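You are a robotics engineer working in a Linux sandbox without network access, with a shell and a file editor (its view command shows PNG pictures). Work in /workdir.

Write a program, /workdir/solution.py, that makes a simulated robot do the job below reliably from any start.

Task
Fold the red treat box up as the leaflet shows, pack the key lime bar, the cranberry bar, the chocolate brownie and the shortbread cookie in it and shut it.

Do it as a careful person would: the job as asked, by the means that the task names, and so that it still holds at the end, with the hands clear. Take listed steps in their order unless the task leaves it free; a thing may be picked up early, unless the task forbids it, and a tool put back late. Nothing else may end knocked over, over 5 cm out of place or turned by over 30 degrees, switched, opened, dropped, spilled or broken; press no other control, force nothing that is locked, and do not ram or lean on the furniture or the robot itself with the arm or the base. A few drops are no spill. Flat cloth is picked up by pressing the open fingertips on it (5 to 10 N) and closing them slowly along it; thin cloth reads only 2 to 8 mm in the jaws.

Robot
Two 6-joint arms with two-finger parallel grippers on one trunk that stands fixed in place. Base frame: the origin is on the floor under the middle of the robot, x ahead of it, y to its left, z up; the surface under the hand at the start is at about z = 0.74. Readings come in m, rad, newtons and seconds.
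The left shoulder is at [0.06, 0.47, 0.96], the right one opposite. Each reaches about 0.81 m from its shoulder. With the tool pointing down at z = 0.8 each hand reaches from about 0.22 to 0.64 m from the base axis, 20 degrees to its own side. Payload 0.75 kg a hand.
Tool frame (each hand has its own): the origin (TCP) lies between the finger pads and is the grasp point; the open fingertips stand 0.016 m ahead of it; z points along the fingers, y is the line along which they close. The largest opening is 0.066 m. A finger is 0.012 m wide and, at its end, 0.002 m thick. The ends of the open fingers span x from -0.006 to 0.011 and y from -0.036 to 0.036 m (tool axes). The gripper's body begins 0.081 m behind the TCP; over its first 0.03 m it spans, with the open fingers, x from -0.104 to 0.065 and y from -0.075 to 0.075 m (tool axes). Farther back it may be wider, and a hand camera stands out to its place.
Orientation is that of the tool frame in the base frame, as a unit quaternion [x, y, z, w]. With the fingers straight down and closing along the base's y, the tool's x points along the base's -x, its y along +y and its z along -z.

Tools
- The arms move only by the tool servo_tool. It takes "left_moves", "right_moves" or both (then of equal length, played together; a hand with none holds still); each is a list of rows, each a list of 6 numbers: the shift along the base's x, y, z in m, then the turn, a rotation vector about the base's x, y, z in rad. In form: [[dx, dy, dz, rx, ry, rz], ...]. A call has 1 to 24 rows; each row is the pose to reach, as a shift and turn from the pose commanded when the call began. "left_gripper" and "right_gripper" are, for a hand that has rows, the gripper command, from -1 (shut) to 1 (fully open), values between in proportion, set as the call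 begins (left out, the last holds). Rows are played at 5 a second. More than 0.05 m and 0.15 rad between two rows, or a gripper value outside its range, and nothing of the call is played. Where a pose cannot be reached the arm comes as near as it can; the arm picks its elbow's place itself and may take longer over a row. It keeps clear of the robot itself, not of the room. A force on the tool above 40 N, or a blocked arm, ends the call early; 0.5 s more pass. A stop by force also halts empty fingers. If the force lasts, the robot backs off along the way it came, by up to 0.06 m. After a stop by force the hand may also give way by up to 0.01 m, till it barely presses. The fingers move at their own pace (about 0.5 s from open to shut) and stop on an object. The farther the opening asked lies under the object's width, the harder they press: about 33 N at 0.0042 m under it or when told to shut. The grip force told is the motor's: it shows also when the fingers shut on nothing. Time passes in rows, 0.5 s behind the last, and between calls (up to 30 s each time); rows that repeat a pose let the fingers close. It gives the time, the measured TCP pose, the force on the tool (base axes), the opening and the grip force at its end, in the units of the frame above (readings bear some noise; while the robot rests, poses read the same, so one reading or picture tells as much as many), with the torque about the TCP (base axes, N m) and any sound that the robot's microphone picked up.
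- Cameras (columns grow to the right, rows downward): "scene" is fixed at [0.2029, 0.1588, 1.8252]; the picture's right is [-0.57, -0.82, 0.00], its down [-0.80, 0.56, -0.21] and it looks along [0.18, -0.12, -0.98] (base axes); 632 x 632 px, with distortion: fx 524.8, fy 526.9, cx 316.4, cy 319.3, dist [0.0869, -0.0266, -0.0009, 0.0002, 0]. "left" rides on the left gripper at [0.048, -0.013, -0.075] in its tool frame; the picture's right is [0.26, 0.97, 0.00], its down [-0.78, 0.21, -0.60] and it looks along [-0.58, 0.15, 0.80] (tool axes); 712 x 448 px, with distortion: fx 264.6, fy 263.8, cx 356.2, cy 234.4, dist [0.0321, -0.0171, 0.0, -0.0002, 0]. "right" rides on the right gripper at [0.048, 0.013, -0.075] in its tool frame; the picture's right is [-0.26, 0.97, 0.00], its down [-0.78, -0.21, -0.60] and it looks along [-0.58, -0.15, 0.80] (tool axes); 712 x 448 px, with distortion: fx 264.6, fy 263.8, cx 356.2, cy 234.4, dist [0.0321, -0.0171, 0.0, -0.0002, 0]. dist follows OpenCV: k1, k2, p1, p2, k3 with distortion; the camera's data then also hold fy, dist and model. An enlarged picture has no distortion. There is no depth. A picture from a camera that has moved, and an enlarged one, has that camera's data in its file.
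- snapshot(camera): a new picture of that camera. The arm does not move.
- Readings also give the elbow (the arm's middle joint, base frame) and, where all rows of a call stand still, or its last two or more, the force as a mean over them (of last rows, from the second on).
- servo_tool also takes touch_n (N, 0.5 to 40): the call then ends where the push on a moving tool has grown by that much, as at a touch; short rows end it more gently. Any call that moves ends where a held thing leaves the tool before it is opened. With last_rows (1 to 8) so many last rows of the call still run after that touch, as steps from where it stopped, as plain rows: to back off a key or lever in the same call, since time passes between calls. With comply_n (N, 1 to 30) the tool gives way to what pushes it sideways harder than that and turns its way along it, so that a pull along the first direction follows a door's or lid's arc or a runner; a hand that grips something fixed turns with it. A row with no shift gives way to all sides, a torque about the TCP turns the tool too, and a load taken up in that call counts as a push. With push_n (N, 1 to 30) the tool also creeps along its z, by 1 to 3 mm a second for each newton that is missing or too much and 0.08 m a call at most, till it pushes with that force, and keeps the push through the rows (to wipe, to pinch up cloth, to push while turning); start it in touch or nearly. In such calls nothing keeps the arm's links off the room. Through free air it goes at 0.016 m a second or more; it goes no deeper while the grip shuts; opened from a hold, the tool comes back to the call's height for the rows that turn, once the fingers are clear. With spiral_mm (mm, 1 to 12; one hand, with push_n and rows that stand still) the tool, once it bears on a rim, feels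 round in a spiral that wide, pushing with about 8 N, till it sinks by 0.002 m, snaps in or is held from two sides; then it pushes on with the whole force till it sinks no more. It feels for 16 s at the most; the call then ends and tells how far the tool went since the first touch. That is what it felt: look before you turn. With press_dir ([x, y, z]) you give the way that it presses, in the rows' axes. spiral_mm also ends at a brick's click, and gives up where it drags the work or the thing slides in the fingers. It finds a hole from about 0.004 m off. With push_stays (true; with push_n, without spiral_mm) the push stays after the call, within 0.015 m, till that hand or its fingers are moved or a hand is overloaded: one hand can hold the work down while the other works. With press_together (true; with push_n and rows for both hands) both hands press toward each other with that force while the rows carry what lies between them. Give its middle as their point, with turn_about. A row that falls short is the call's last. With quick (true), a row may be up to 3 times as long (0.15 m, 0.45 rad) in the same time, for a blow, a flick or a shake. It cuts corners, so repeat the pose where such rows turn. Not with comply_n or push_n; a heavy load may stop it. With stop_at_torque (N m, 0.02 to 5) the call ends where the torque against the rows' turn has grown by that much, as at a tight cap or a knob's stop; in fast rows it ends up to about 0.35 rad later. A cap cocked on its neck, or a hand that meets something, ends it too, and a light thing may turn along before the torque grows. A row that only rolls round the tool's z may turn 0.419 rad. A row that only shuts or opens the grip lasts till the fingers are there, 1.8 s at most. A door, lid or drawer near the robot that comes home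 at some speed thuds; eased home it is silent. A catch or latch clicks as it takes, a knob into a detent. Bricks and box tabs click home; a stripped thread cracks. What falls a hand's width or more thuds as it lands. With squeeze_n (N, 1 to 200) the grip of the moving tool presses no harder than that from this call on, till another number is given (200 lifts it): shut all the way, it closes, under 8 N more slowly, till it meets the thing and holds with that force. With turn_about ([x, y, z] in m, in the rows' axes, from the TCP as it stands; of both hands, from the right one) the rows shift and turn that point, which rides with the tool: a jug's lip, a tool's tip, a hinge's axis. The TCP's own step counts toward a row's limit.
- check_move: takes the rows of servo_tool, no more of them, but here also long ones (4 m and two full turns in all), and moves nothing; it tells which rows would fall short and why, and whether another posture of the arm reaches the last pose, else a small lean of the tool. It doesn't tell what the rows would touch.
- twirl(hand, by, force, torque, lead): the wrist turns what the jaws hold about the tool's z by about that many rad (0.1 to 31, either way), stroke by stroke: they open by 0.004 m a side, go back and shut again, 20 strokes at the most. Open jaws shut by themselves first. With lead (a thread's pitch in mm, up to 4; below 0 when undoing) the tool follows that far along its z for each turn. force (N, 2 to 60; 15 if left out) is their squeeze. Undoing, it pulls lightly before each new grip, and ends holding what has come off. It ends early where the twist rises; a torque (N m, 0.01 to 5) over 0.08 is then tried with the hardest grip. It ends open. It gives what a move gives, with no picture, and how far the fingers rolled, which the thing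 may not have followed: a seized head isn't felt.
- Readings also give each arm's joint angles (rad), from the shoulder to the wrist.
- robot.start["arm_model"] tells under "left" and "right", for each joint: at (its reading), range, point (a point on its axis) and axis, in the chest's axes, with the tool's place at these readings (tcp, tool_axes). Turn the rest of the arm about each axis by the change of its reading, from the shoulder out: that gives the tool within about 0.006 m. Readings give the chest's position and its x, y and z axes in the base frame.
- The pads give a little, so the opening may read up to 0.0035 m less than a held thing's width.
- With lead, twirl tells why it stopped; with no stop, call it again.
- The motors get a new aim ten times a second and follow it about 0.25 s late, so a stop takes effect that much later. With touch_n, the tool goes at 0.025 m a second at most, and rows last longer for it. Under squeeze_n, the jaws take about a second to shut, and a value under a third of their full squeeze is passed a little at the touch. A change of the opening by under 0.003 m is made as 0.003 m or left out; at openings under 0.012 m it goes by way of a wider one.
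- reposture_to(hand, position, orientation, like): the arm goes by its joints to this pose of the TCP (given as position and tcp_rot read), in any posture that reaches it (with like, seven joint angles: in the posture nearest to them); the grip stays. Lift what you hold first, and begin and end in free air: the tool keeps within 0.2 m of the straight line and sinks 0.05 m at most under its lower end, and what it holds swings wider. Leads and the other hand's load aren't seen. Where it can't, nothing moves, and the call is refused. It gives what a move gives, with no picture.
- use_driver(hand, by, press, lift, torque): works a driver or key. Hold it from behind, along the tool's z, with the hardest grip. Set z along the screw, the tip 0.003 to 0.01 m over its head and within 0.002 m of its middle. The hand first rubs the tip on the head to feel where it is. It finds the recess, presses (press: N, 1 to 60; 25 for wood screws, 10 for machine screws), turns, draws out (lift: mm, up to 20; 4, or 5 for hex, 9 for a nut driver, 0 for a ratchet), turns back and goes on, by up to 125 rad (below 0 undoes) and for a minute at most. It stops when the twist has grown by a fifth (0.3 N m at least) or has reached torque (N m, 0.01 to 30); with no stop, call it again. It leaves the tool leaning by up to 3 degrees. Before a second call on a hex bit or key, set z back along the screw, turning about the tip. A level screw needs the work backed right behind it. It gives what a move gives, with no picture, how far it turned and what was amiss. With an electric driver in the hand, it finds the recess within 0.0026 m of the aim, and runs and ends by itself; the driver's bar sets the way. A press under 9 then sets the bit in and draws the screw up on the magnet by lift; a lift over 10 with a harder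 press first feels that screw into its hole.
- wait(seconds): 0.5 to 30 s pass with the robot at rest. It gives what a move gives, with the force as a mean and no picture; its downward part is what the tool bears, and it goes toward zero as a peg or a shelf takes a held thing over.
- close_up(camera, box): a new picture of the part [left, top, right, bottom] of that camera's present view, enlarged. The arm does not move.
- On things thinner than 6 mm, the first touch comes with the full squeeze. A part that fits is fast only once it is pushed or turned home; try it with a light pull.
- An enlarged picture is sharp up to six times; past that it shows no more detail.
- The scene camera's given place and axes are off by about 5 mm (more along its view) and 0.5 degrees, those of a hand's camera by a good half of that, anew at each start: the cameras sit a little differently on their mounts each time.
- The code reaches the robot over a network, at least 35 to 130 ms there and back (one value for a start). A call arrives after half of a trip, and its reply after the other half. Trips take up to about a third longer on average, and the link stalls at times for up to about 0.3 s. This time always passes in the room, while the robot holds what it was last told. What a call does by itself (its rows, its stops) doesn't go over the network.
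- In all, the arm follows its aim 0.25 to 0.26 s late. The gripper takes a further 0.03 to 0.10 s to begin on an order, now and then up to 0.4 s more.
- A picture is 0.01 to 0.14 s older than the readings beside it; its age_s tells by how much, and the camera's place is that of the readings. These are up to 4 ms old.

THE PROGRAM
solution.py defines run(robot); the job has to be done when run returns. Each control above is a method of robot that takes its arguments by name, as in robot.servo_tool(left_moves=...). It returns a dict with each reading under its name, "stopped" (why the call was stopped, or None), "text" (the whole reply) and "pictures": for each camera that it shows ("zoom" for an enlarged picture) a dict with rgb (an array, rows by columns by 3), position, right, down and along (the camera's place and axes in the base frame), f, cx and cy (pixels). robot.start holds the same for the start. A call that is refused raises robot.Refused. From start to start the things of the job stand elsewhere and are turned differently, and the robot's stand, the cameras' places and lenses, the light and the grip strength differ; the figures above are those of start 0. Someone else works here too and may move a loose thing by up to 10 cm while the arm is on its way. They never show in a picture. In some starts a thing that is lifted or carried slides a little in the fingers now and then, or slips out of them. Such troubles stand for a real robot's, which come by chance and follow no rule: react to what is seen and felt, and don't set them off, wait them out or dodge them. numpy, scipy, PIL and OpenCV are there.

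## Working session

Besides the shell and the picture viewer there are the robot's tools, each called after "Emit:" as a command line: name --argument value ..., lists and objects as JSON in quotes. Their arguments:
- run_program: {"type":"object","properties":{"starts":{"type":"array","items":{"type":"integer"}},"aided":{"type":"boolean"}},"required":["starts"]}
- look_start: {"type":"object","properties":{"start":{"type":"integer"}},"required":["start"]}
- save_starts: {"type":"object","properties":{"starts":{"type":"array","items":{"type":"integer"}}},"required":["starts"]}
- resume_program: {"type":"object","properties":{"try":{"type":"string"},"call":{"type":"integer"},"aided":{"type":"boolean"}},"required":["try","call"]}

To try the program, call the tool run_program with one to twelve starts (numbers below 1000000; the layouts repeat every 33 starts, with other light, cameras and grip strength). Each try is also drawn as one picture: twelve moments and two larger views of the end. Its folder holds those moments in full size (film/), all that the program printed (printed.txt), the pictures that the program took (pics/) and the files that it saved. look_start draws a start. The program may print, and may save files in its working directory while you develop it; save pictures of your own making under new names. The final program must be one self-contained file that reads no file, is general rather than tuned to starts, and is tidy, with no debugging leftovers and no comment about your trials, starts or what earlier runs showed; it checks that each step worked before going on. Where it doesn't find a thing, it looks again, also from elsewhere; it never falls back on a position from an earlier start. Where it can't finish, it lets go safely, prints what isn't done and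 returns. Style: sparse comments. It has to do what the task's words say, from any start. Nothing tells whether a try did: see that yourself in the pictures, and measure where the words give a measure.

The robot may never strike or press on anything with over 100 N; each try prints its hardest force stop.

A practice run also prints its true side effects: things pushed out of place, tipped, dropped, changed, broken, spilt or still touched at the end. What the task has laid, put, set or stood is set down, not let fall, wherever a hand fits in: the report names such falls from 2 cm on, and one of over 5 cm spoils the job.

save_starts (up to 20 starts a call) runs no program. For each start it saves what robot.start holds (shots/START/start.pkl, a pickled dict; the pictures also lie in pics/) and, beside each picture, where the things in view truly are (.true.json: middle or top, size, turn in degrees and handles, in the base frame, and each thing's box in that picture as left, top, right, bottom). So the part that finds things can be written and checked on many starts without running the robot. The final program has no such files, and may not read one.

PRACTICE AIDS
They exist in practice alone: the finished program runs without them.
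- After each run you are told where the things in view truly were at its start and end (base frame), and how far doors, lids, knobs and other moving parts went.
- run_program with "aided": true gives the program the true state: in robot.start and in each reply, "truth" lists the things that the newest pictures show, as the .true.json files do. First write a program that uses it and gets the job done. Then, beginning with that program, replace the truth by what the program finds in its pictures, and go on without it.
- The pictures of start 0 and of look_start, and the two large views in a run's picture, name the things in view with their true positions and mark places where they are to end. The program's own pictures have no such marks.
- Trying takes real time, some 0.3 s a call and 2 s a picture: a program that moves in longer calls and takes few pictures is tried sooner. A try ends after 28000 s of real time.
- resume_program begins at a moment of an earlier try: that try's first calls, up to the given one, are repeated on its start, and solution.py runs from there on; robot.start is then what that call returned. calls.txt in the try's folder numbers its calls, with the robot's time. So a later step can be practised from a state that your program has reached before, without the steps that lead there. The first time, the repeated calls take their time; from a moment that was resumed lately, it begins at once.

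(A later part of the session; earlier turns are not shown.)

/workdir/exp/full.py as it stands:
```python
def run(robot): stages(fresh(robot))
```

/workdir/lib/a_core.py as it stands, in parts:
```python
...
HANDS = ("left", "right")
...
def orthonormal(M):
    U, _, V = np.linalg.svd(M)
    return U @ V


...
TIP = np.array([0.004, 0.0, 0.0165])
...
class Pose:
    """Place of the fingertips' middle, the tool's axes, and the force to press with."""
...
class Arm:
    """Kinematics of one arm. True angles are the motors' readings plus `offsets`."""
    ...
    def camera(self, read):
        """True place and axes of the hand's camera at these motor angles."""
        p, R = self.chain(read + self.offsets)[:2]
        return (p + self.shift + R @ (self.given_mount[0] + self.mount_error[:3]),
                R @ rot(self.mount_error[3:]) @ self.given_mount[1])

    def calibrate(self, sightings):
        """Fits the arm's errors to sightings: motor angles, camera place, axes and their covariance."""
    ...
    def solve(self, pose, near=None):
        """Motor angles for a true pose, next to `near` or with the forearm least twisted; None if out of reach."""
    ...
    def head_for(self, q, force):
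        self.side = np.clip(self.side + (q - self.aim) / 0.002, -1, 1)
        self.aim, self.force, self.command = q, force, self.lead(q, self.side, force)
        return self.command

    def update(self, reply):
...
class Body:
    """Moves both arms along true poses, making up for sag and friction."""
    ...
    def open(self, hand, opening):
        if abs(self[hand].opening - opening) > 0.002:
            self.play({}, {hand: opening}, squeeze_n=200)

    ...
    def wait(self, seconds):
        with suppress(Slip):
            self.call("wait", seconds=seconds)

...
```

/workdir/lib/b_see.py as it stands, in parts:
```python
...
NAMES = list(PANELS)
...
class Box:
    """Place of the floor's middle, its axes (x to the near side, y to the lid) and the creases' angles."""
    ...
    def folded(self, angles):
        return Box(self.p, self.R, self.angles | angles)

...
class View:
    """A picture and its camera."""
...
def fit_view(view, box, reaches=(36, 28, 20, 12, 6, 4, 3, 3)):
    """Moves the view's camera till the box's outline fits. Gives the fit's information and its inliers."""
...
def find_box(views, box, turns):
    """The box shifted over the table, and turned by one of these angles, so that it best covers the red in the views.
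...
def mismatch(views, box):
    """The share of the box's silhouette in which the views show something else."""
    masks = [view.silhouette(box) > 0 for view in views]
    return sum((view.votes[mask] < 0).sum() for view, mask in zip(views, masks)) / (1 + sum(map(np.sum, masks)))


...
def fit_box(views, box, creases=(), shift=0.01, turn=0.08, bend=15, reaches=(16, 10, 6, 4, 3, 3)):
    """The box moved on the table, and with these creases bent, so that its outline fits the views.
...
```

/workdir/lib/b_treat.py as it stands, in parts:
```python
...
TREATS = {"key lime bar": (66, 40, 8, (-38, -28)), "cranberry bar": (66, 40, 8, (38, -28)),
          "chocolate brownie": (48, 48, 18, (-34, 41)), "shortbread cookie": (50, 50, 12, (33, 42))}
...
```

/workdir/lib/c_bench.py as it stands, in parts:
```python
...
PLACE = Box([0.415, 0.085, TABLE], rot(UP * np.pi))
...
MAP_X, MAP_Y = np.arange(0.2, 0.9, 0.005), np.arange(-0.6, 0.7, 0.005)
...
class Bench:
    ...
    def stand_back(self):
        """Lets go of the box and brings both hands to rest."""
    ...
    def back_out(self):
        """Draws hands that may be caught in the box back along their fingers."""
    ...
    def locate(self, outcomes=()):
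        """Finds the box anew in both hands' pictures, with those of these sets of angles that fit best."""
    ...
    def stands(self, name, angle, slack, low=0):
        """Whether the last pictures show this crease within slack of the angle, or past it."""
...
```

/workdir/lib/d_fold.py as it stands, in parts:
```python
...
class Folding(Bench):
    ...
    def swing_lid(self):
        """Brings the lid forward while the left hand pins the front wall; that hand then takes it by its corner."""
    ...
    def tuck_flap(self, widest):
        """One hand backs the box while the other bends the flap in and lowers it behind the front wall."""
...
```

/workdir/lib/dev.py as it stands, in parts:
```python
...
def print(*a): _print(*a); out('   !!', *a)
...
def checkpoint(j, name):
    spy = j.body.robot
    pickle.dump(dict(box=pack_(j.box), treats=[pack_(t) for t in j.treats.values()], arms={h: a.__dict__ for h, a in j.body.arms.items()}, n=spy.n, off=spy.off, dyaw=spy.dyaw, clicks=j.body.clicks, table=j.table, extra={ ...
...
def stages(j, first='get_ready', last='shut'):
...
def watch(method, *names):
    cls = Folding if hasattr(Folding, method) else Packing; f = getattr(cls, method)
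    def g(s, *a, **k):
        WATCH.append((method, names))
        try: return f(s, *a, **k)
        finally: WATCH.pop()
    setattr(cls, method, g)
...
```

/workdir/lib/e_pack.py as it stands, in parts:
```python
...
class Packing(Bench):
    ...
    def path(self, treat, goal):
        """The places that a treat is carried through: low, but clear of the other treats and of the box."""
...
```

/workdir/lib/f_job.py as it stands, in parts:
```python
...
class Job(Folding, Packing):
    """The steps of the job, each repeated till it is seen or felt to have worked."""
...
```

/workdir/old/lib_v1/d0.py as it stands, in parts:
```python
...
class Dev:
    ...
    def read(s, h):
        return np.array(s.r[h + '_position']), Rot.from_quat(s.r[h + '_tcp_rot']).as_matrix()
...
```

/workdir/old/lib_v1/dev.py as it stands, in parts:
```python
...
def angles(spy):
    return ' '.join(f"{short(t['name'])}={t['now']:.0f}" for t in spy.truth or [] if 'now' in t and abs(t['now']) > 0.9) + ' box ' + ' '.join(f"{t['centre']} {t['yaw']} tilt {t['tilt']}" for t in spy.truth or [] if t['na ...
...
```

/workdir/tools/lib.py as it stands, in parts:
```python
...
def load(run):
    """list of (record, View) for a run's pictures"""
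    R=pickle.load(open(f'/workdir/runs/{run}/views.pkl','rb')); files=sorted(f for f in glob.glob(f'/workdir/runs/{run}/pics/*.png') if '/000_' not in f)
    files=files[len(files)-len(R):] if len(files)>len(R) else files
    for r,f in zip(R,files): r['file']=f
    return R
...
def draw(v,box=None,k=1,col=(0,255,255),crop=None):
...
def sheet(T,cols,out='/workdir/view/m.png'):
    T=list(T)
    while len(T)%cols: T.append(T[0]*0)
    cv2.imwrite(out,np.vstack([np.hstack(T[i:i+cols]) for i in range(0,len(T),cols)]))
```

```bash
cd /workdir && cat > tools/mkck.py <<'EOF'
import sys; sys.path.insert(0,'/workdir/tools')
from lib import *
run='062_start23'; P=f'/workdir/runs/{run}/pics/'
start=pickle.load(open('/workdir/shots/23/start.pkl','rb'))
def pic(f):
    d=json.load(open(f[:-4]+'.json')); d['rgb']=np.array(Image.open(f).convert('RGB')); return d
files=sorted(glob.glob(P+'*.png')); num=lambda f:int(os.path.basename(f)[:3])
print([os.path.basename(f) for f in files if num(f)<80 or 655<num(f)<725])
arms={h:Arm(h,start) for h in HANDS}
def read_of(h,d):
    a=Arm(h,start); Rc=orthonormal(np.column_stack([d[k] for k in ('right','down','along')])); R=Rc@a.given_mount[1].T; p=np.array(d['position'])-R@a.given_mount[0]
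    a.range=a.range+[-0.06,0.06]
    return a.solve(Pose(p+R@TIP,R))
views=[View(pic(f)) for f in files if num(f) in (1,2,7,8)]
box,share=find_box(views[::2],PLACE,range(-90,90,3)); box=fit_box(views[1::2],box)[0]; print(box.p,np.degrees(box.yaw),share)
for h,(a,b) in (('left',(10,34)),('right',(36,63))):
    arm=arms[h]; S=[]
    for f in files:
        if a<=num(f)<=b and f.endswith(h+'.png'):
            d=pic(f); q=read_of(h,d); v=View(d); v.p,v.R=arm.camera(q)
            inf,c=fit_view(v,box,(36,28,20,12,6,4,3,3)[min(len(S),2):])
            if c>60: S.append((q,v.p,v.R,np.linalg.inv(inf))); m=arm.calibrate(S)
    print(h,m.round(1),np.degrees(arm.offsets).round(1),arm.shift)
common=(arms['left'].shift+arms['right'].shift)*[.5,.5,0]
for a in arms.values(): a.shift=a.shift-common
pickle.dump({h:(a.offsets,a.shift,a.mount_error,a.given_mount) for h,a in arms.items()},open(f'/workdir/runs/{run}/cal.pkl','wb'))
ang={n:90 for n in NAMES if n!='floor'}|{'top':82,'inner':98,'back':48,'lid':0,'flap':66}
T=[]
for ns,outs in (((664,665),()),((695,696),1),((719,720),1)):
    V=[]
    for n,h in zip(ns,HANDS):
        d=pic(P+f'{n}_{h}.png'); v=View(d); v.p,v.R=arms[h].camera(read_of(h,d)); V.append(v)
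    j=Job.__new__(Job); j.box=PLACE.folded(ang) if not outs else box; it=iter(V); j.view=lambda h:next(it)
    j.locate([dict.fromkeys(("back","lid","flap"),90),*[{"back":49,"lid":lid,"flap":68} for lid in range(0,65,8)]] if outs else ())
    if j.box.angles['lid']==90: print(j.stands('lid',90,7))
    box=j.box; print(ns,box.p,np.degrees(box.yaw),{k:round(box.angles[k]) for k in ('back','lid','flap')},mismatch(V,box))
    pickle.dump(('Box',box.p,box.R,dict(box.angles)),open(f'/workdir/runs/{run}/box_{ns[1]}.pkl','wb'))
    T+=[draw(v,box) for v in V]
sheet(T,2)
EOF
python3 tools/mkck.py
```

```text
['000_left.png', '000_right.png', '000_scene.png', '001_scene.png', '002_zoom.png', '007_scene.png', '008_zoom.png', '010_left.png', '013_left.png', '017_left.png', '020_left.png', '022_left.png', '024_left.png', '027_left.png', '029_left.png', '032_left.png', '034_left.png', '036_right.png', '039_right.png', '041_right.png', '046_right.png', '051_right.png', '053_right.png', '055_right.png', '058_right.png', '060_right.png', '063_right.png', '065_left.png', '066_right.png', '068_left.png', '071_left.png', '074_right.png', '667_left.png', '668_right.png', '670_left.png', '672_left.png', '681_left.png', '682_right.png', '684_left.png', '686_left.png', '694_left.png', '695_right.png', '697_left.png', '699_left.png', '708_left.png', '709_right.png', '712_right.png', '714_right.png', '723_left.png', '724_right.png']
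[0.3988 0.0891 0.74  ] 165.92200575235168 0.76350796
left [1.4 2.1 0.9 2.7 1.8 1.2 3.  1.  3.7 1.4] [ 1.5 -0.3  0.5 -4.8  0.8  3.9] [-0.0058 -0.0092 -0.0039]
right [1.2 1.7 1.3 1.1 1.8 1.8 0.6 1.9 1.5 2.4] [ 0.1 -0.   0.  -0.6 -1.3 -0.2] [-0.0151 -0.     -0.0001]Traceback (most recent call last):
  File "/workdir/tools/mkck.py", line 32, in <module>
    d=pic(P+f'{n}_{h}.png'); v=View(d); v.p,v.R=arms[h].camera(read_of(h,d)); V.append(v)
  File "/workdir/tools/mkck.py", line 6, in pic
    d=json.load(open(f[:-4]+'.json')); d['rgb']=np.array(Image.open(f).convert('RGB')); return d
                ~~~~^^^^^^^^^^^^^^^^
FileNotFoundError: [Errno 2] No such file or directory: '/workdir/runs/062_start23/pics/664_left.json'
```

```bash
cd /workdir && ls runs/062_start23/pics/*.png | tail -24 | xargs -n1 basename | tr '\n' ' '; grep -n -E "snapshot|close_up" runs/062_start23/calls.txt | tail -22 | cut -d: -f2 | tr '\n' ';'
```

```text
686_left.png 694_left.png 695_right.png 697_left.png 699_left.png 708_left.png 709_right.png 712_right.png 714_right.png 723_left.png 724_right.png 726_left.png 755_left.png 756_right.png 780_left.png 781_right.png 789_left.png 790_right.png 813_left.png 814_right.png 823_left.png 824_right.png 847_left.png 848_right.png 637 1169.1 s snapshot;639 1172.2 s snapshot;641 1173.9 s snapshot;650 1192.7 s snapshot;651 1192.8 s snapshot;653 1196.4 s snapshot;655 1197.9 s snapshot;664 1222.3 s snapshot;665 1222.4 s snapshot;667 1224.5 s snapshot;695 1278.9 s snapshot;696 1279.0 s snapshot;719 1329.3 s snapshot;720 1329.5 s snapshot;728 1343.2 s snapshot;729 1343.4 s snapshot;752 1393.5 s snapshot;753 1393.7 s snapshot;761 1407.8 s snapshot;762 1407.9 s snapshot;785 1457.8 s snapshot;786 1457.9 s snapshot;
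```

```bash
cd /workdir && python3 - <<'EOF'
s=open('tools/mkck.py').read()
s=s.replace("((664,665),()),((695,696),1),((719,720),1)","((723,724),()),((755,756),1),((780,781),1)").replace("print([os.path.basename(f) for f in files if num(f)<80 or 655<num(f)<725])\n","")
open('tools/mkck.py','w').write(s)
EOF
python3 tools/mkck.py
```

```text
[0.3988 0.0891 0.74  ] 165.92200575235168 0.76350796
left [1.4 2.1 0.9 2.7 1.8 1.2 3.  1.  3.7 1.4] [ 1.5 -0.3  0.5 -4.8  0.8  3.9] [-0.0058 -0.0092 -0.0039]
right [1.2 1.7 1.3 1.1 1.8 1.8 0.6 1.9 1.5 2.4] [ 0.1 -0.   0.  -0.6 -1.3 -0.2] [-0.0151 -0.     -0.0001]
(723, 724) [0.4159 0.0953 0.74  ] 184.2701096722918 {'back': 40, 'lid': 0, 'flap': 66} 0.1410124119225213
False
(755, 756) [0.4185 0.0985 0.74  ] 184.5270445223981 {'back': 87, 'lid': 81, 'flap': 90} 0.10551456310679612
(780, 781) [0.4131 0.1279 0.74  ] 184.38421900132454 {'back': 49, 'lid': 64, 'flap': 68} 0.18466077995287694
```

View /workdir/view/m.png

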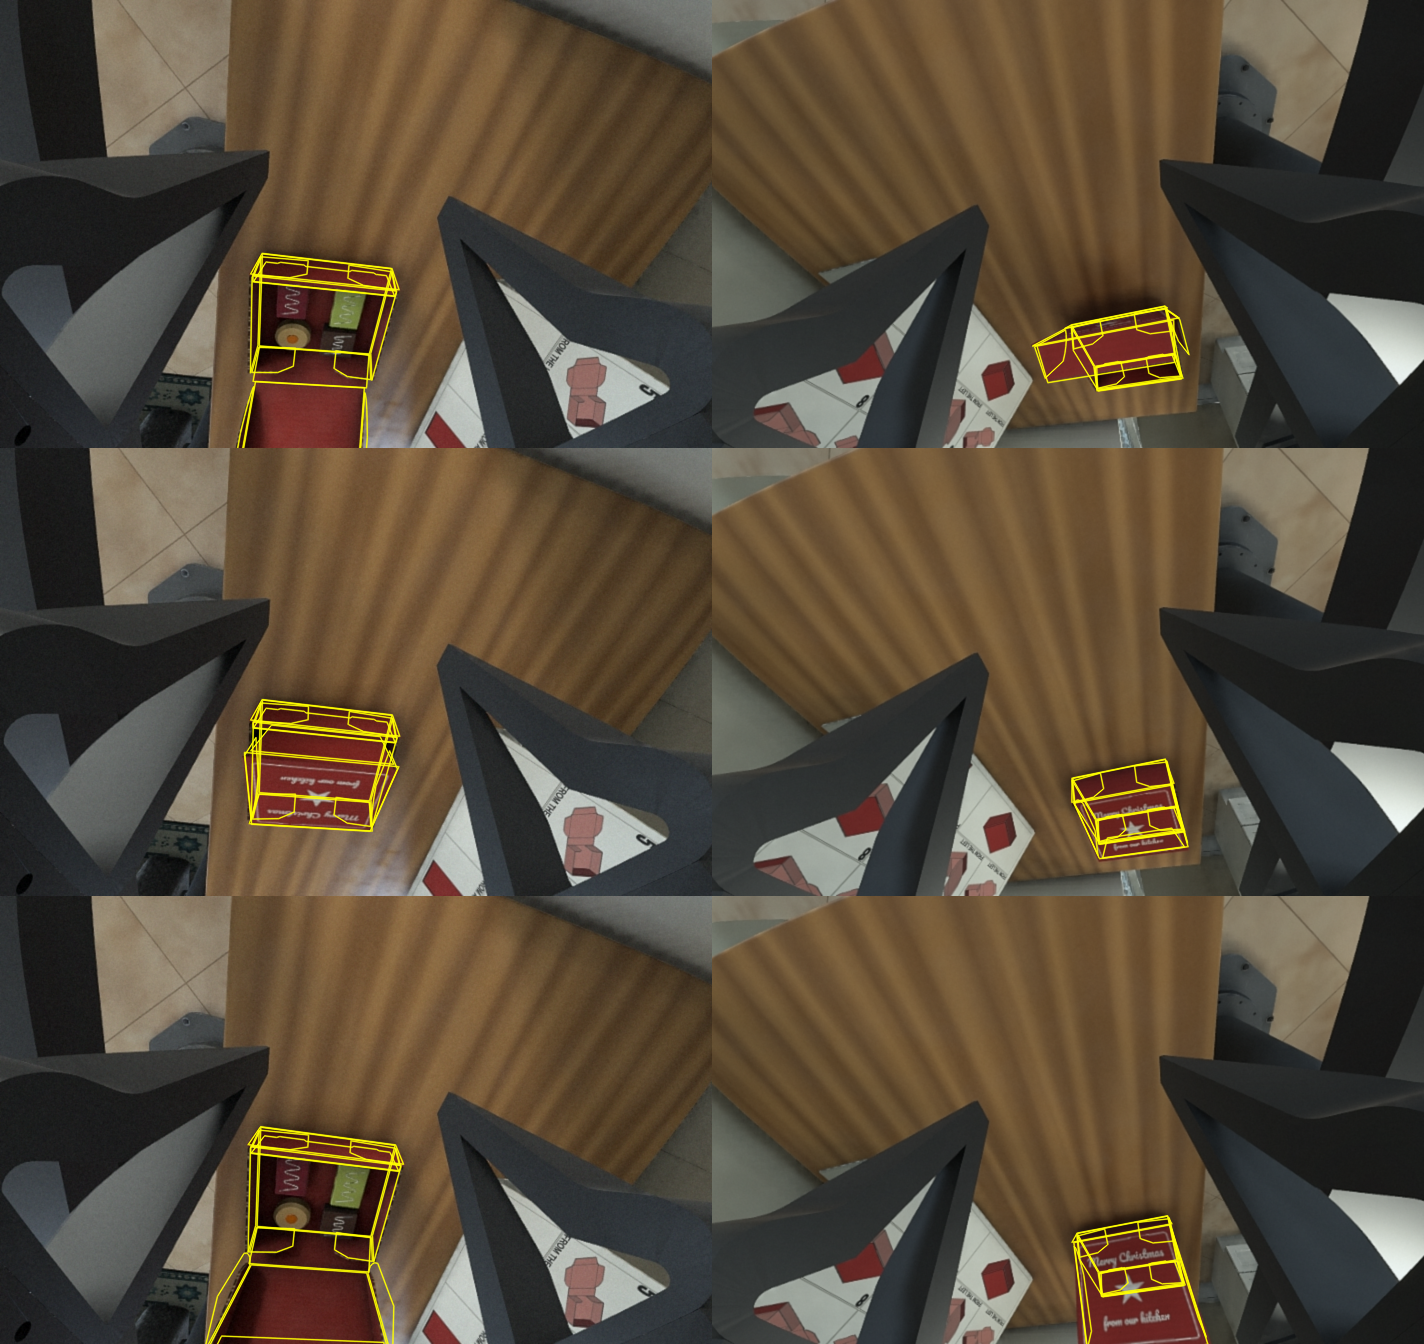

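```bash
cd /workdir && cat > exp/r23.py <<'EOF'
def rebuild(robot, n, boxfile):
    start = pickle.load(open('/workdir/shots/23/start.pkl', 'rb')); cal = pickle.load(open('/workdir/runs/062_start23/cal.pkl', 'rb'))
    spy = Spy(robot); spy.n = n
    j = Job.__new__(Job); j.packed = set(TREATS); j.blind = []; j.treats = {}; j.views = []; j.edge = 0.48; j.table = np.ones((len(MAP_X), len(MAP_Y)), np.uint8)
    j.box = Box(*pickle.load(open('/workdir/runs/062_start23/' + boxfile, 'rb'))[1:])
    j.body = b = Body.__new__(Body); b.robot = spy; b.clicks = 2; b.arms = {h: Arm(h, start) for h in HANDS}
    reply = spy.wait(seconds=0.5); b.reply = reply
    for h, a in b.arms.items():
        a.offsets, a.shift, a.mount_error, _ = cal[h]; a.update(reply); a.aim = a.read; a.head_for(a.read, np.zeros(3))
    J[:] = [j]; return j
for m in ('catch_lid', 'swing_lid', 'tuck_flap'): watch(m, 'back', 'lid', 'flap')
def run(robot):
    j = rebuild(robot, 696, 'box_756.pkl'); j.locate(); out(j.box.angles)
    stages(j, 'shut')
EOF
./mk exp/full.py && python3 tools/smoke.py 30 | tail -3; ./mk exp/r23.py; cat tools/smoke.py
```

```text
# runs solution.py against a fake robot that returns the start's pictures, to catch plain errors
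import pickle,os,runpy,numpy as np,sys
os.chdir('/tmp'); G=runpy.run_path('/workdir/solution.py'); st=pickle.load(open('/workdir/shots/12/start.pkl','rb'))
class F:
    Refused=KeyError; start=st; n=0
    def __getattr__(s,name):
        def call(**k):
            s.n+=1
            if s.n>int(sys.argv[1]): raise SystemExit('enough')
            return dict(st,stopped=None,pictures=dict(st['pictures'],zoom=st['pictures']['scene']))
        return call
G['run'](F())
enough
```

View /workdir/shots/29/pics/000_scene.png

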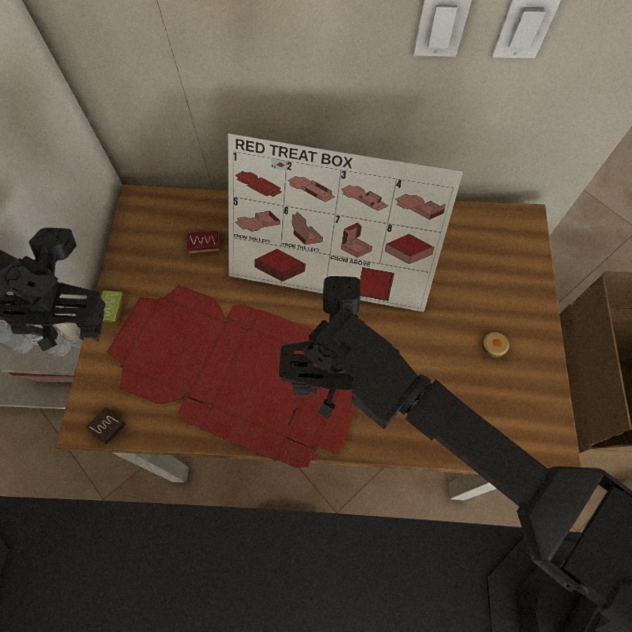

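Emit:
resume_program --try "062_start23" --call 696 --aided true

```text
start 23: the program ran to its end; ended at 1318 s after 33 calls; force stops 1, the hardest at 40 N; side effects: none; picture: runs/064_start23/film.png
truly, at the start (base frame, m): red treat box middle [0.409, 0.093, 0.741], turned 166.0 degrees; key lime bar middle [0.37, 0.394, 0.749], turned 153.0 degrees; red treat box inside top [0.409, 0.091, 0.743], turned 166.0 degrees; cranberry bar middle [0.494, 0.35, 0.749], turned -139.0 degrees; chocolate brownie middle [0.679, 0.306, 0.749], turned 147.0 degrees; shortbread cookie middle [0.488, -0.385, 0.749], turned 28.0 degrees; red treat box inner wall middle [0.448, 0.248, 0.741], turned to 0.0 degrees (shut 90.0, open 0.0); red treat box back wall middle [0.384, -0.01, 0.741], turned to -0.0 degrees (shut 90.0, open 0.0); red treat box wall top middle [0.441, 0.222, 0.741], turned to -0.0 degrees (shut 90.0, open 0.0); red treat box lid middle [0.359, -0.107, 0.741], turned to 0.0 degrees (shut 90.0, open 0.0); red treat box right back ear middle [0.277, 0.017, 0.741], turned to 0.0 degrees (shut 90.0, open 0.0); red treat box right lid wing middle [0.261, -0.086, 0.741], turned to 0.0 degrees (shut 90.0, open 0.0); red treat box front wall middle [0.435, 0.196, 0.741], turned to -0.0 degrees (shut 90.0, open 0.0); red treat box right front ear middle [0.328, 0.224, 0.741], turned to -0.0 degrees (shut 90.0, open 0.0); red treat box left lid wing middle [0.456, -0.135, 0.741], turned to 0.0 degrees (shut 90.0, open 0.0); red treat box left back ear middle [0.491, -0.036, 0.741], turned to 0.0 degrees (shut 90.0, open 0.0)
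truly, at the end (base frame, m): red treat box inside top [0.416, 0.103, 0.743], turned -175.0 degrees; red treat box wall top middle [0.409, 0.182, 0.789], turned to 91.7 degrees (shut 90.0, open 0.0); red treat box front wall middle [0.408, 0.186, 0.766], turned to 89.4 degrees (shut 90.0, open 0.0); red treat box lid flap middle [0.409, 0.174, 0.77], turned to 87.0 degrees (shut 90.0, open 0.0); red treat box inner wall middle [0.409, 0.179, 0.766], turned to 87.4 degrees (shut 90.0, open 0.0); red treat box lid middle [0.417, 0.097, 0.79], turned to 92.6 degrees (shut 90.0, open 0.0); red treat box left side middle [0.502, 0.112, 0.766], turned to 89.5 degrees (shut 90.0, open 0.0); red treat box right lid wing middle [0.334, 0.092, 0.771], turned to 87.7 degrees (shut 90.0, open 0.0); red treat box right side middle [0.33, 0.096, 0.766], turned to 89.4 degrees (shut 90.0, open 0.0); red treat box back wall middle [0.424, 0.022, 0.766], turned to 87.4 degrees (shut 90.0, open 0.0)
truly, parts that move: red treat box inner wall turns from 90 (shut) to 0 (open) degrees: 0 at the start, 0 to 120.3 on the way, 87.4 at the end; red treat box back wall turns from 90 (shut) to 0 (open) degrees: -0 at the start, -1 to 90.5 on the way, 87.4 at the end; red treat box wall top turns from 90 (shut) to 0 (open) degrees: -0 at the start, -3.8 to 98.2 on the way, 91.7 at the end; red treat box lid turns from 90 (shut) to 0 (open) degrees: 0 at the start, -1.3 to 92.6 on the way, 92.6 at the end; red treat box right back ear turns from 90 (shut) to 0 (open) degrees: 0 at the start, -40.6 to 157 on the way, 89.4 at the end; red treat box right lid wing turns from 90 (shut) to 0 (open) degrees: 0 at the start, 0 to 162.3 on the way, 87.7 at the end; red treat box front wall turns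 from 90 (shut) to 0 (open) degrees: -0 at the start, -1.8 to 90.6 on the way, 89.4 at the end; red treat box right front ear turns from 90 (shut) to 0 (open) degrees: -0 at the start, -40.6 to 147.4 on the way, 89.6 at the end
DONE shut c729 t1317
```

```bash
cd /workdir; cat runs/064_start23/dev.txt | cut -c1-220
```

```text
  offset [ 0.0005  0.0019 -0.001 ]
   c699 t1280 box(-5,-14,4.6) mm0.106 [95,95] ns=90 nfe=90 ffe=90 front=89 top=92 inner=87 lid=80 flap=89 nw=88 fw=94 err(0,0,0.0)
{'floor': 0.0, 'front': 90, 'top': 82, 'inner': 98, 'back': np.float64(86.95512087471366), 'lid': 81, 'flap': 90, 'near side': np.float64(95.10612178827478), 'near front ear': 90, 'near back ear': 90, 'near wing': 90, 'f
[ck 699: call 699]
c699 t1280 SHUT THE LID
   c702 catch_lid r w0.0 g22.6 [-0. 89. 39.] [-0. 89. 39.] e [-0.  1. -2.] F [8. 7. 4.] back=86.0 lid=79.6 flap=88.7 box(1,-0,0.0)
   c706 catch_lid l w31.5 g0.2 [ -1. -49.  83.] [ -1. -77.  69.] e [-1.  0.  1.] F [ 5. -4.  4.] back=86.0 lid=79.7 flap=88.7 box(1,-0,0.0)
   c708 tuck_flap l w31.8 g0.7 [  1. -50.  83.] [  0. -78.  68.] e [1. 3. 1.] F [-7.  5. -3.] back=86.0 lid=79.6 flap=88.8 box(1,-2,0.0)
   c710 tuck_flap l w32.5 g2.5 [  2. -48.  67.] [  2. -76.  51.] e [ 2. -1. -4.] F [-6.  4.  0.] back=90.5 lid=80.8 flap=99.8 box(2,-7,0.0)
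   c712 tuck_flap l w31.5 g0.0 [  1. -50.  69.] [  1. -82.  69.] e [ 1. -0. -2.] F [ 6. -6.  2.] back=87.8 lid=83.0 flap=92.9 box(2,-7,0.0)
   c714 tuck_flap l w31.5 g0.1 [ -1. -48.  48.] [ -2. -79.  49.] e [-2. -3. -2.] F [ 5. -7.  4.] back=87.4 lid=92.6 flap=87.0 box(2,-7,0.0)
   c716 tuck_flap l w31.5 g0.0 [ -1. -46.  49.] [ -2. -78.  49.] e [-2. -1. -2.] F [ 4. -4.  3.] back=87.4 lid=92.6 flap=87.0 box(2,-7,0.0)
   c718 tuck_flap r w0.0 g22.3 [ -2. 116.  51.] [ -2. 116.  51.] e [-2.  1. -0.] F [-8. -5. -6.] back=87.4 lid=92.6 flap=87.0 box(2,-7,0.0)
   c720 tuck_flap l w31.5 g0.0 [ -3. -47. 120.] [ -3. -78. 120.] e [-1. -1.  1.] F [-0.  0. -4.] back=87.4 lid=92.6 flap=87.0 box(2,-7,0.0)
   c722 tuck_flap r w0.0 g22.8 [  0. 165. 120.] [  0. 165. 120.] e [ 0.  1. -1.] F [-7. -4. -5.] back=87.4 lid=92.6 flap=87.0 box(2,-7,0.0)
   c729 t1317 box(-1,-21,5.4) mm0.132 [94,96] fs=90 nfe=90 ffe=90 front=89 top=92 inner=87 lid=93 flap=87 nw=88 fw=94 err(-0,-0,-0.7)
    gauge lid 105
```

View /workdir/runs/064_start23/film.png

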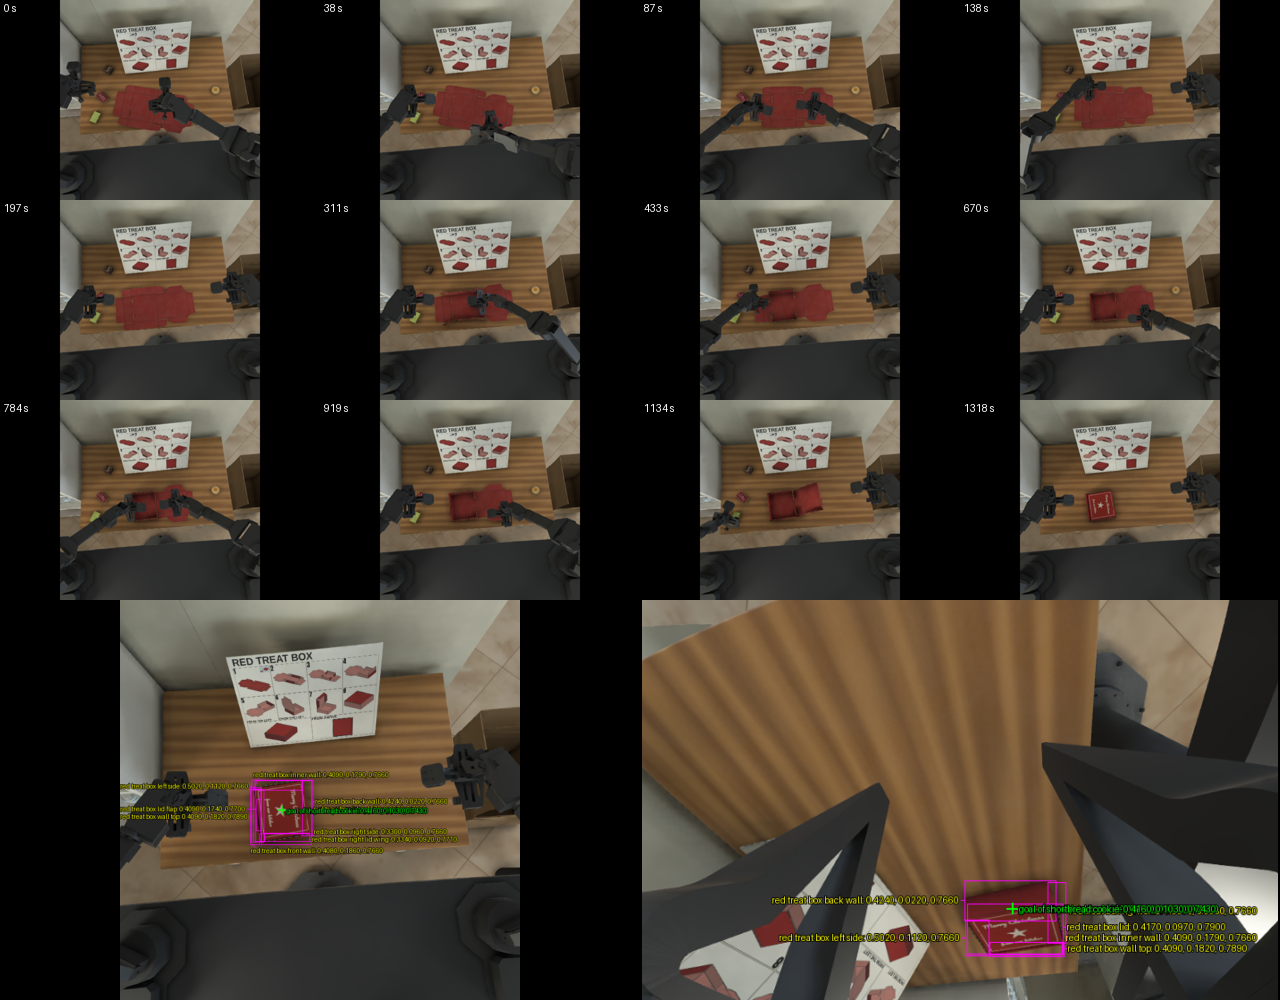

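```bash
cd /workdir; sed -n '/def behind_lid/,$p' old/lib_062/d_fold.py; sed -n '/def shut/,/^def run/p' old/lib_062/f_job.py
```

```text
    def behind_lid(self, back, lid, push=0, forward=0):
        """The pose of the right fingertips on the lid's outside."""
        both, out = back + lid, np.interp(back, [60, 85], [135, 100])
        spot = self.box.at(0, 81.5 + 48 * cos(back) + out * cos(both) + 2 * sin(both),
                           1.5 + 48 * sin(back) + out * sin(both) - 2 * cos(both))
        into, axes = self.box.way(0, -sin(both), cos(both)), self.tool(0, -52, (0, 1))
        return Pose(spot - into * 0.0045 * abs(axes[:, 0] @ into), axes, into * push + self.box.way(0, -forward))

    def push_back_up(self, angle):
        """Pushes the back wall up to this angle from behind the lid."""
        now = min(self.box.angles["back"], 50)
        start = self.behind_lid(now - 10, 0)
        self.approach("right", start.shifted(self.box.way(0, 0.05)), 0, 0.06)
        self.body.move(right=[start.shifted(self.box.way(0, 0.05)), start,
                              *[(self.behind_lid(a, 5, 1.5), 0.018) for a in np.linspace(now - 3, angle, 11)]])

    def raise_back(self):
        self.push_back_up(93)
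        self.body.wait(5)
        self.body.move(right=[*[(self.behind_lid(a, 0), 0.025) for a in np.linspace(85, 40, 6)],
                              self.behind_lid(40, 0).shifted(self.box.way(0, 0.06))])

    def on_flap(self, gape, flap, push=0, close=0, lean=None):
        """The left hand's pose astride the lid's front corner, one fingertip on the flap and one on the lid, with
        the lid this far from shut; push is toward the hinge."""
        along, shut = np.array([cos(gape), -sin(gape)]), np.array([-sin(gape), -cos(gape)])
        spot = [81, 49.5] - along * (153.2 + 19 * cos(flap) + 2 * sin(flap)) + shut * (19 * sin(flap) - 2 * cos(flap))
        return self.astride_front(spot, -1, lean or 40 - gape, 32, along * push + shut * close)

    def swing_lid(self):
        """Brings the lid forward, while the other hand pins the front wall."""
        pin = self.pin_front(14)
        self.push_back_up(91)
        self.body.move(right=[(self.behind_lid(91, a, 2.5, 1), 0.014) for a in (18, 30, 42, 54)])
        self.body.move(left=[pin, pin.shifted(self.box.way(0, -0.04, 0.035))])

    def tuck_flap(self):
        """One hand backs the box while the other bends the flap in and lowers it behind the front wall."""
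        first = self.on_flap(37, 65, lean=45)
        self.body.move({"left": 0.032}, left=[
            first.shifted(self.box.way(0, -0.045, 0.025)), first.shifted(self.box.way(0, -0.006, 0.012)),
            (first, 0.005), (self.on_flap(33, 70, 1, 1.2, 45), 0.005)])
        stop = Pose(self.box.at(0, 84.5, 41), self.body["right"].goal().R)
        self.body.move(right=[self.behind_lid(88, 35), stop.shifted(self.box.way(0, 0.023, 0.05)),
                              stop.shifted(self.box.way(0, 0.015)), (stop.shifted(self.box.way(0, 0.003)), 0.004)])
        for force in (8, 11, 14):
            self.body.move(left=[(self.on_flap(32, 70, 1, 1.2), 0.005)])
            steps = np.repeat([(31, 80, 0.5), (28, 92, 0.75), (24, 102, 1), (20, 106, 1), (16, 106, 1), (13, 106, 1),
                               (10, 106, 1), (10, 106, 1), (10, 100, 0.5), (10, 96, 0), (10, 92, 0)], 2, 0)
            steps[:, 2] *= force
            self.body.move(left=[(self.on_flap(gape, flap, push, 0.8), 0.1) for gape, flap, push in steps],
                           right=[(stop.pressing(self.box.way(0, -push * cos(gape))), 0.1) for gape, _, push in steps])
            # A flap that has stayed outside the front wall keeps the hand back.
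            if force == 14 or (self.body["left"].goal().p - self.body["left"].actual().p) @ self.box.way(0, 1) < 0.005:
                break
            self.body.move(left=[(self.on_flap(gape, 65, 0, 0.8), 0.008) for gape in (12, 22, 32)])
        self.body.move(left=[(self.astride_front((y, 74), 1, lean, 32, (0, -1.5)), 0.008)
                             for y, lean in ((-47, 25), (-50, 0))])
        self.press_lid()
        self.body.move(right=[stop.shifted(self.box.way(0, 0.03, 0.01))])
        self.lift("left")
        self.body.move(right=[stop.shifted(self.box.way(0, 0.08, 0.08))])

    def press_lid(self):
        """Presses the lid flush: one fingertip is on it, and the other lands on the front wall."""
        for force in (3, 6, 9, 13):
            self.body.move(left=[(self.astride_front((-77, 51), -1, 0, 32, (0, -force)), 0.005)])
            if self.box.local(self.body["left"].actual().p)[2] < 52.5:
                break
        self.body.wait(5)
    def shut(self):
        def action(_):
            self.swing_lid()
            self.tuck_flap()
            self.box.angles |= {"back": 90, "lid": 90, "flap": 90}

        self.step("shut the lid", action, lambda: self.stands("lid", 90, 7))


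def run(robot):
```

```bash
cd /workdir && python3 - <<'EOF'
import re
old=open('old/lib_062/d_fold.py').read()
body=old[old.index('    def behind_lid'):]
s=open('exp/r23.py').read()
s=s[:s.index('for m in')]
s+="class Old(Job):\n"+body+"\n"
s+='''for m in ('catch_lid', 'swing_lid', 'tuck_flap'): watch(m, 'back', 'lid', 'flap')
def run(robot):
    j = rebuild(robot, 696, 'box_756.pkl'); j.locate()
    j.__class__ = Old
    try: j.swing_lid(); j.tuck_flap()
    except Trouble as e: out(e); j.back_out()
    j.__class__ = Job; j.stand_back()
    j.locate([dict.fromkeys(("back", "lid", "flap"), 90), *[{"back": 49, "lid": lid, "flap": 68} for lid in range(0, 65, 8)]]); out({k: j.box.angles[k] for k in ('back', 'lid', 'flap')})
    checkpoint(j, 'sprung')
    stages(j, 'shut')
'''
open('exp/r23b.py','w').write(s)
EOF
./mk exp/r23b.py
```

```text
(no output)
```

Emit:
resume_program --try "062_start23" --call 696 --aided true

```text
start 23: the program ran to its end; ended at 1631 s after 271 calls; force stops 0; side effects: none; picture: runs/065_start23/film.png
truly, at the start (base frame, m): red treat box middle [0.409, 0.093, 0.741], turned 166.0 degrees; key lime bar middle [0.37, 0.394, 0.749], turned 153.0 degrees; red treat box inside top [0.409, 0.091, 0.743], turned 166.0 degrees; cranberry bar middle [0.494, 0.35, 0.749], turned -139.0 degrees; chocolate brownie middle [0.679, 0.306, 0.749], turned 147.0 degrees; shortbread cookie middle [0.488, -0.385, 0.749], turned 28.0 degrees; red treat box inner wall middle [0.448, 0.248, 0.741], turned to 0.0 degrees (shut 90.0, open 0.0); red treat box back wall middle [0.384, -0.01, 0.741], turned to -0.0 degrees (shut 90.0, open 0.0); red treat box wall top middle [0.441, 0.222, 0.741], turned to -0.0 degrees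 (shut 90.0, open 0.0); red treat box lid middle [0.359, -0.107, 0.741], turned to 0.0 degrees (shut 90.0, open 0.0); red treat box right back ear middle [0.277, 0.017, 0.741], turned to 0.0 degrees (shut 90.0, open 0.0); red treat box right lid wing middle [0.261, -0.086, 0.741], turned to 0.0 degrees (shut 90.0, open 0.0); red treat box front wall middle [0.435, 0.196, 0.741], turned to -0.0 degrees (shut 90.0, open 0.0); red treat box right front ear middle [0.328, 0.224, 0.741], turned to -0.0 degrees (shut 90.0, open 0.0); red treat box left lid wing middle [0.456, -0.135, 0.741], turned to 0.0 degrees (shut 90.0, open 0.0); red treat box left back ear middle [0.491, -0.036, 0.741], turned to 0.0 degrees (shut 90.0, open 0.0)
truly, at the end (base frame, m): red treat box middle [0.422, 0.125, 0.741], turned -177.0 degrees; key lime bar middle [0.458, 0.141, 0.752], turned 93.0 degrees; red treat box inside top [0.422, 0.124, 0.743], turned -177.0 degrees; cranberry bar middle [0.379, 0.145, 0.752], turned -87.0 degrees; chocolate brownie middle [0.46, 0.082, 0.752], turned 94.0 degrees; shortbread cookie middle [0.391, 0.08, 0.752], turned 151.0 degrees; red treat box wall top middle [0.417, 0.204, 0.789], turned to 91.2 degrees (shut 90.0, open 0.0); red treat box front wall middle [0.417, 0.207, 0.766], turned to 89.4 degrees (shut 90.0, open 0.0); red treat box inner wall middle [0.418, 0.2, 0.766], turned to 88.0 degrees (shut 90.0, open 0.0); red treat box right front ear middle [0.36, 0.2, 0.766], turned to 89.6 degrees (shut 90.0, open 0.0); red treat box lid flap middle [0.426, 0.053, 0.933], turned to 73.7 degrees (shut 90.0, open 0.0); red treat box right side middle [0.336, 0.12, 0.766], turned to 89.7 degrees (shut 90.0, open 0.0); red treat box left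 side middle [0.509, 0.131, 0.766], turned to 89.4 degrees (shut 90.0, open 0.0); red treat box right lid wing middle [0.345, 0.038, 0.855], turned to 88.7 degrees (shut 90.0, open 0.0); red treat box left lid wing middle [0.508, 0.047, 0.855], turned to 93.3 degrees (shut 90.0, open 0.0); red treat box lid middle [0.428, 0.024, 0.855], turned to 46.5 degrees (shut 90.0, open 0.0)
truly, parts that move: red treat box inner wall turns from 90 (shut) to 0 (open) degrees: 0 at the start, 0 to 88 on the way, 88 at the end; red treat box back wall turns from 90 (shut) to 0 (open) degrees: -0 at the start, -0 to 90.6 on the way, 51.1 at the end; red treat box wall top turns from 90 (shut) to 0 (open) degrees: -0 at the start, -0 to 91.8 on the way, 91.2 at the end; red treat box lid turns from 90 (shut) to 0 (open) degrees: 0 at the start, 0 to 79.7 on the way, 46.5 at the end; red treat box right back ear turns from 90 (shut) to 0 (open) degrees: 0 at the start, 0 to 92.4 on the way, 90.3 at the end; red treat box right lid wing turns from 90 (shut) to 0 (open) degrees: 0 at the start, 0 to 88.7 on the way, 88.7 at the end; red treat box front wall turns from 90 (shut) to 0 (open) degrees: -0 at the start, -0 to 90.5 on the way, 89.4 at the end; red treat box right front ear turns from 90 (shut) to 0 (open) degrees: -0 at the start, -0 to 90.1 on the way, 89.6 at the end
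shut the lid: the right hand cannot reach [0.411 0.178 0.842]
STOPPED shut could not shut the lid
```

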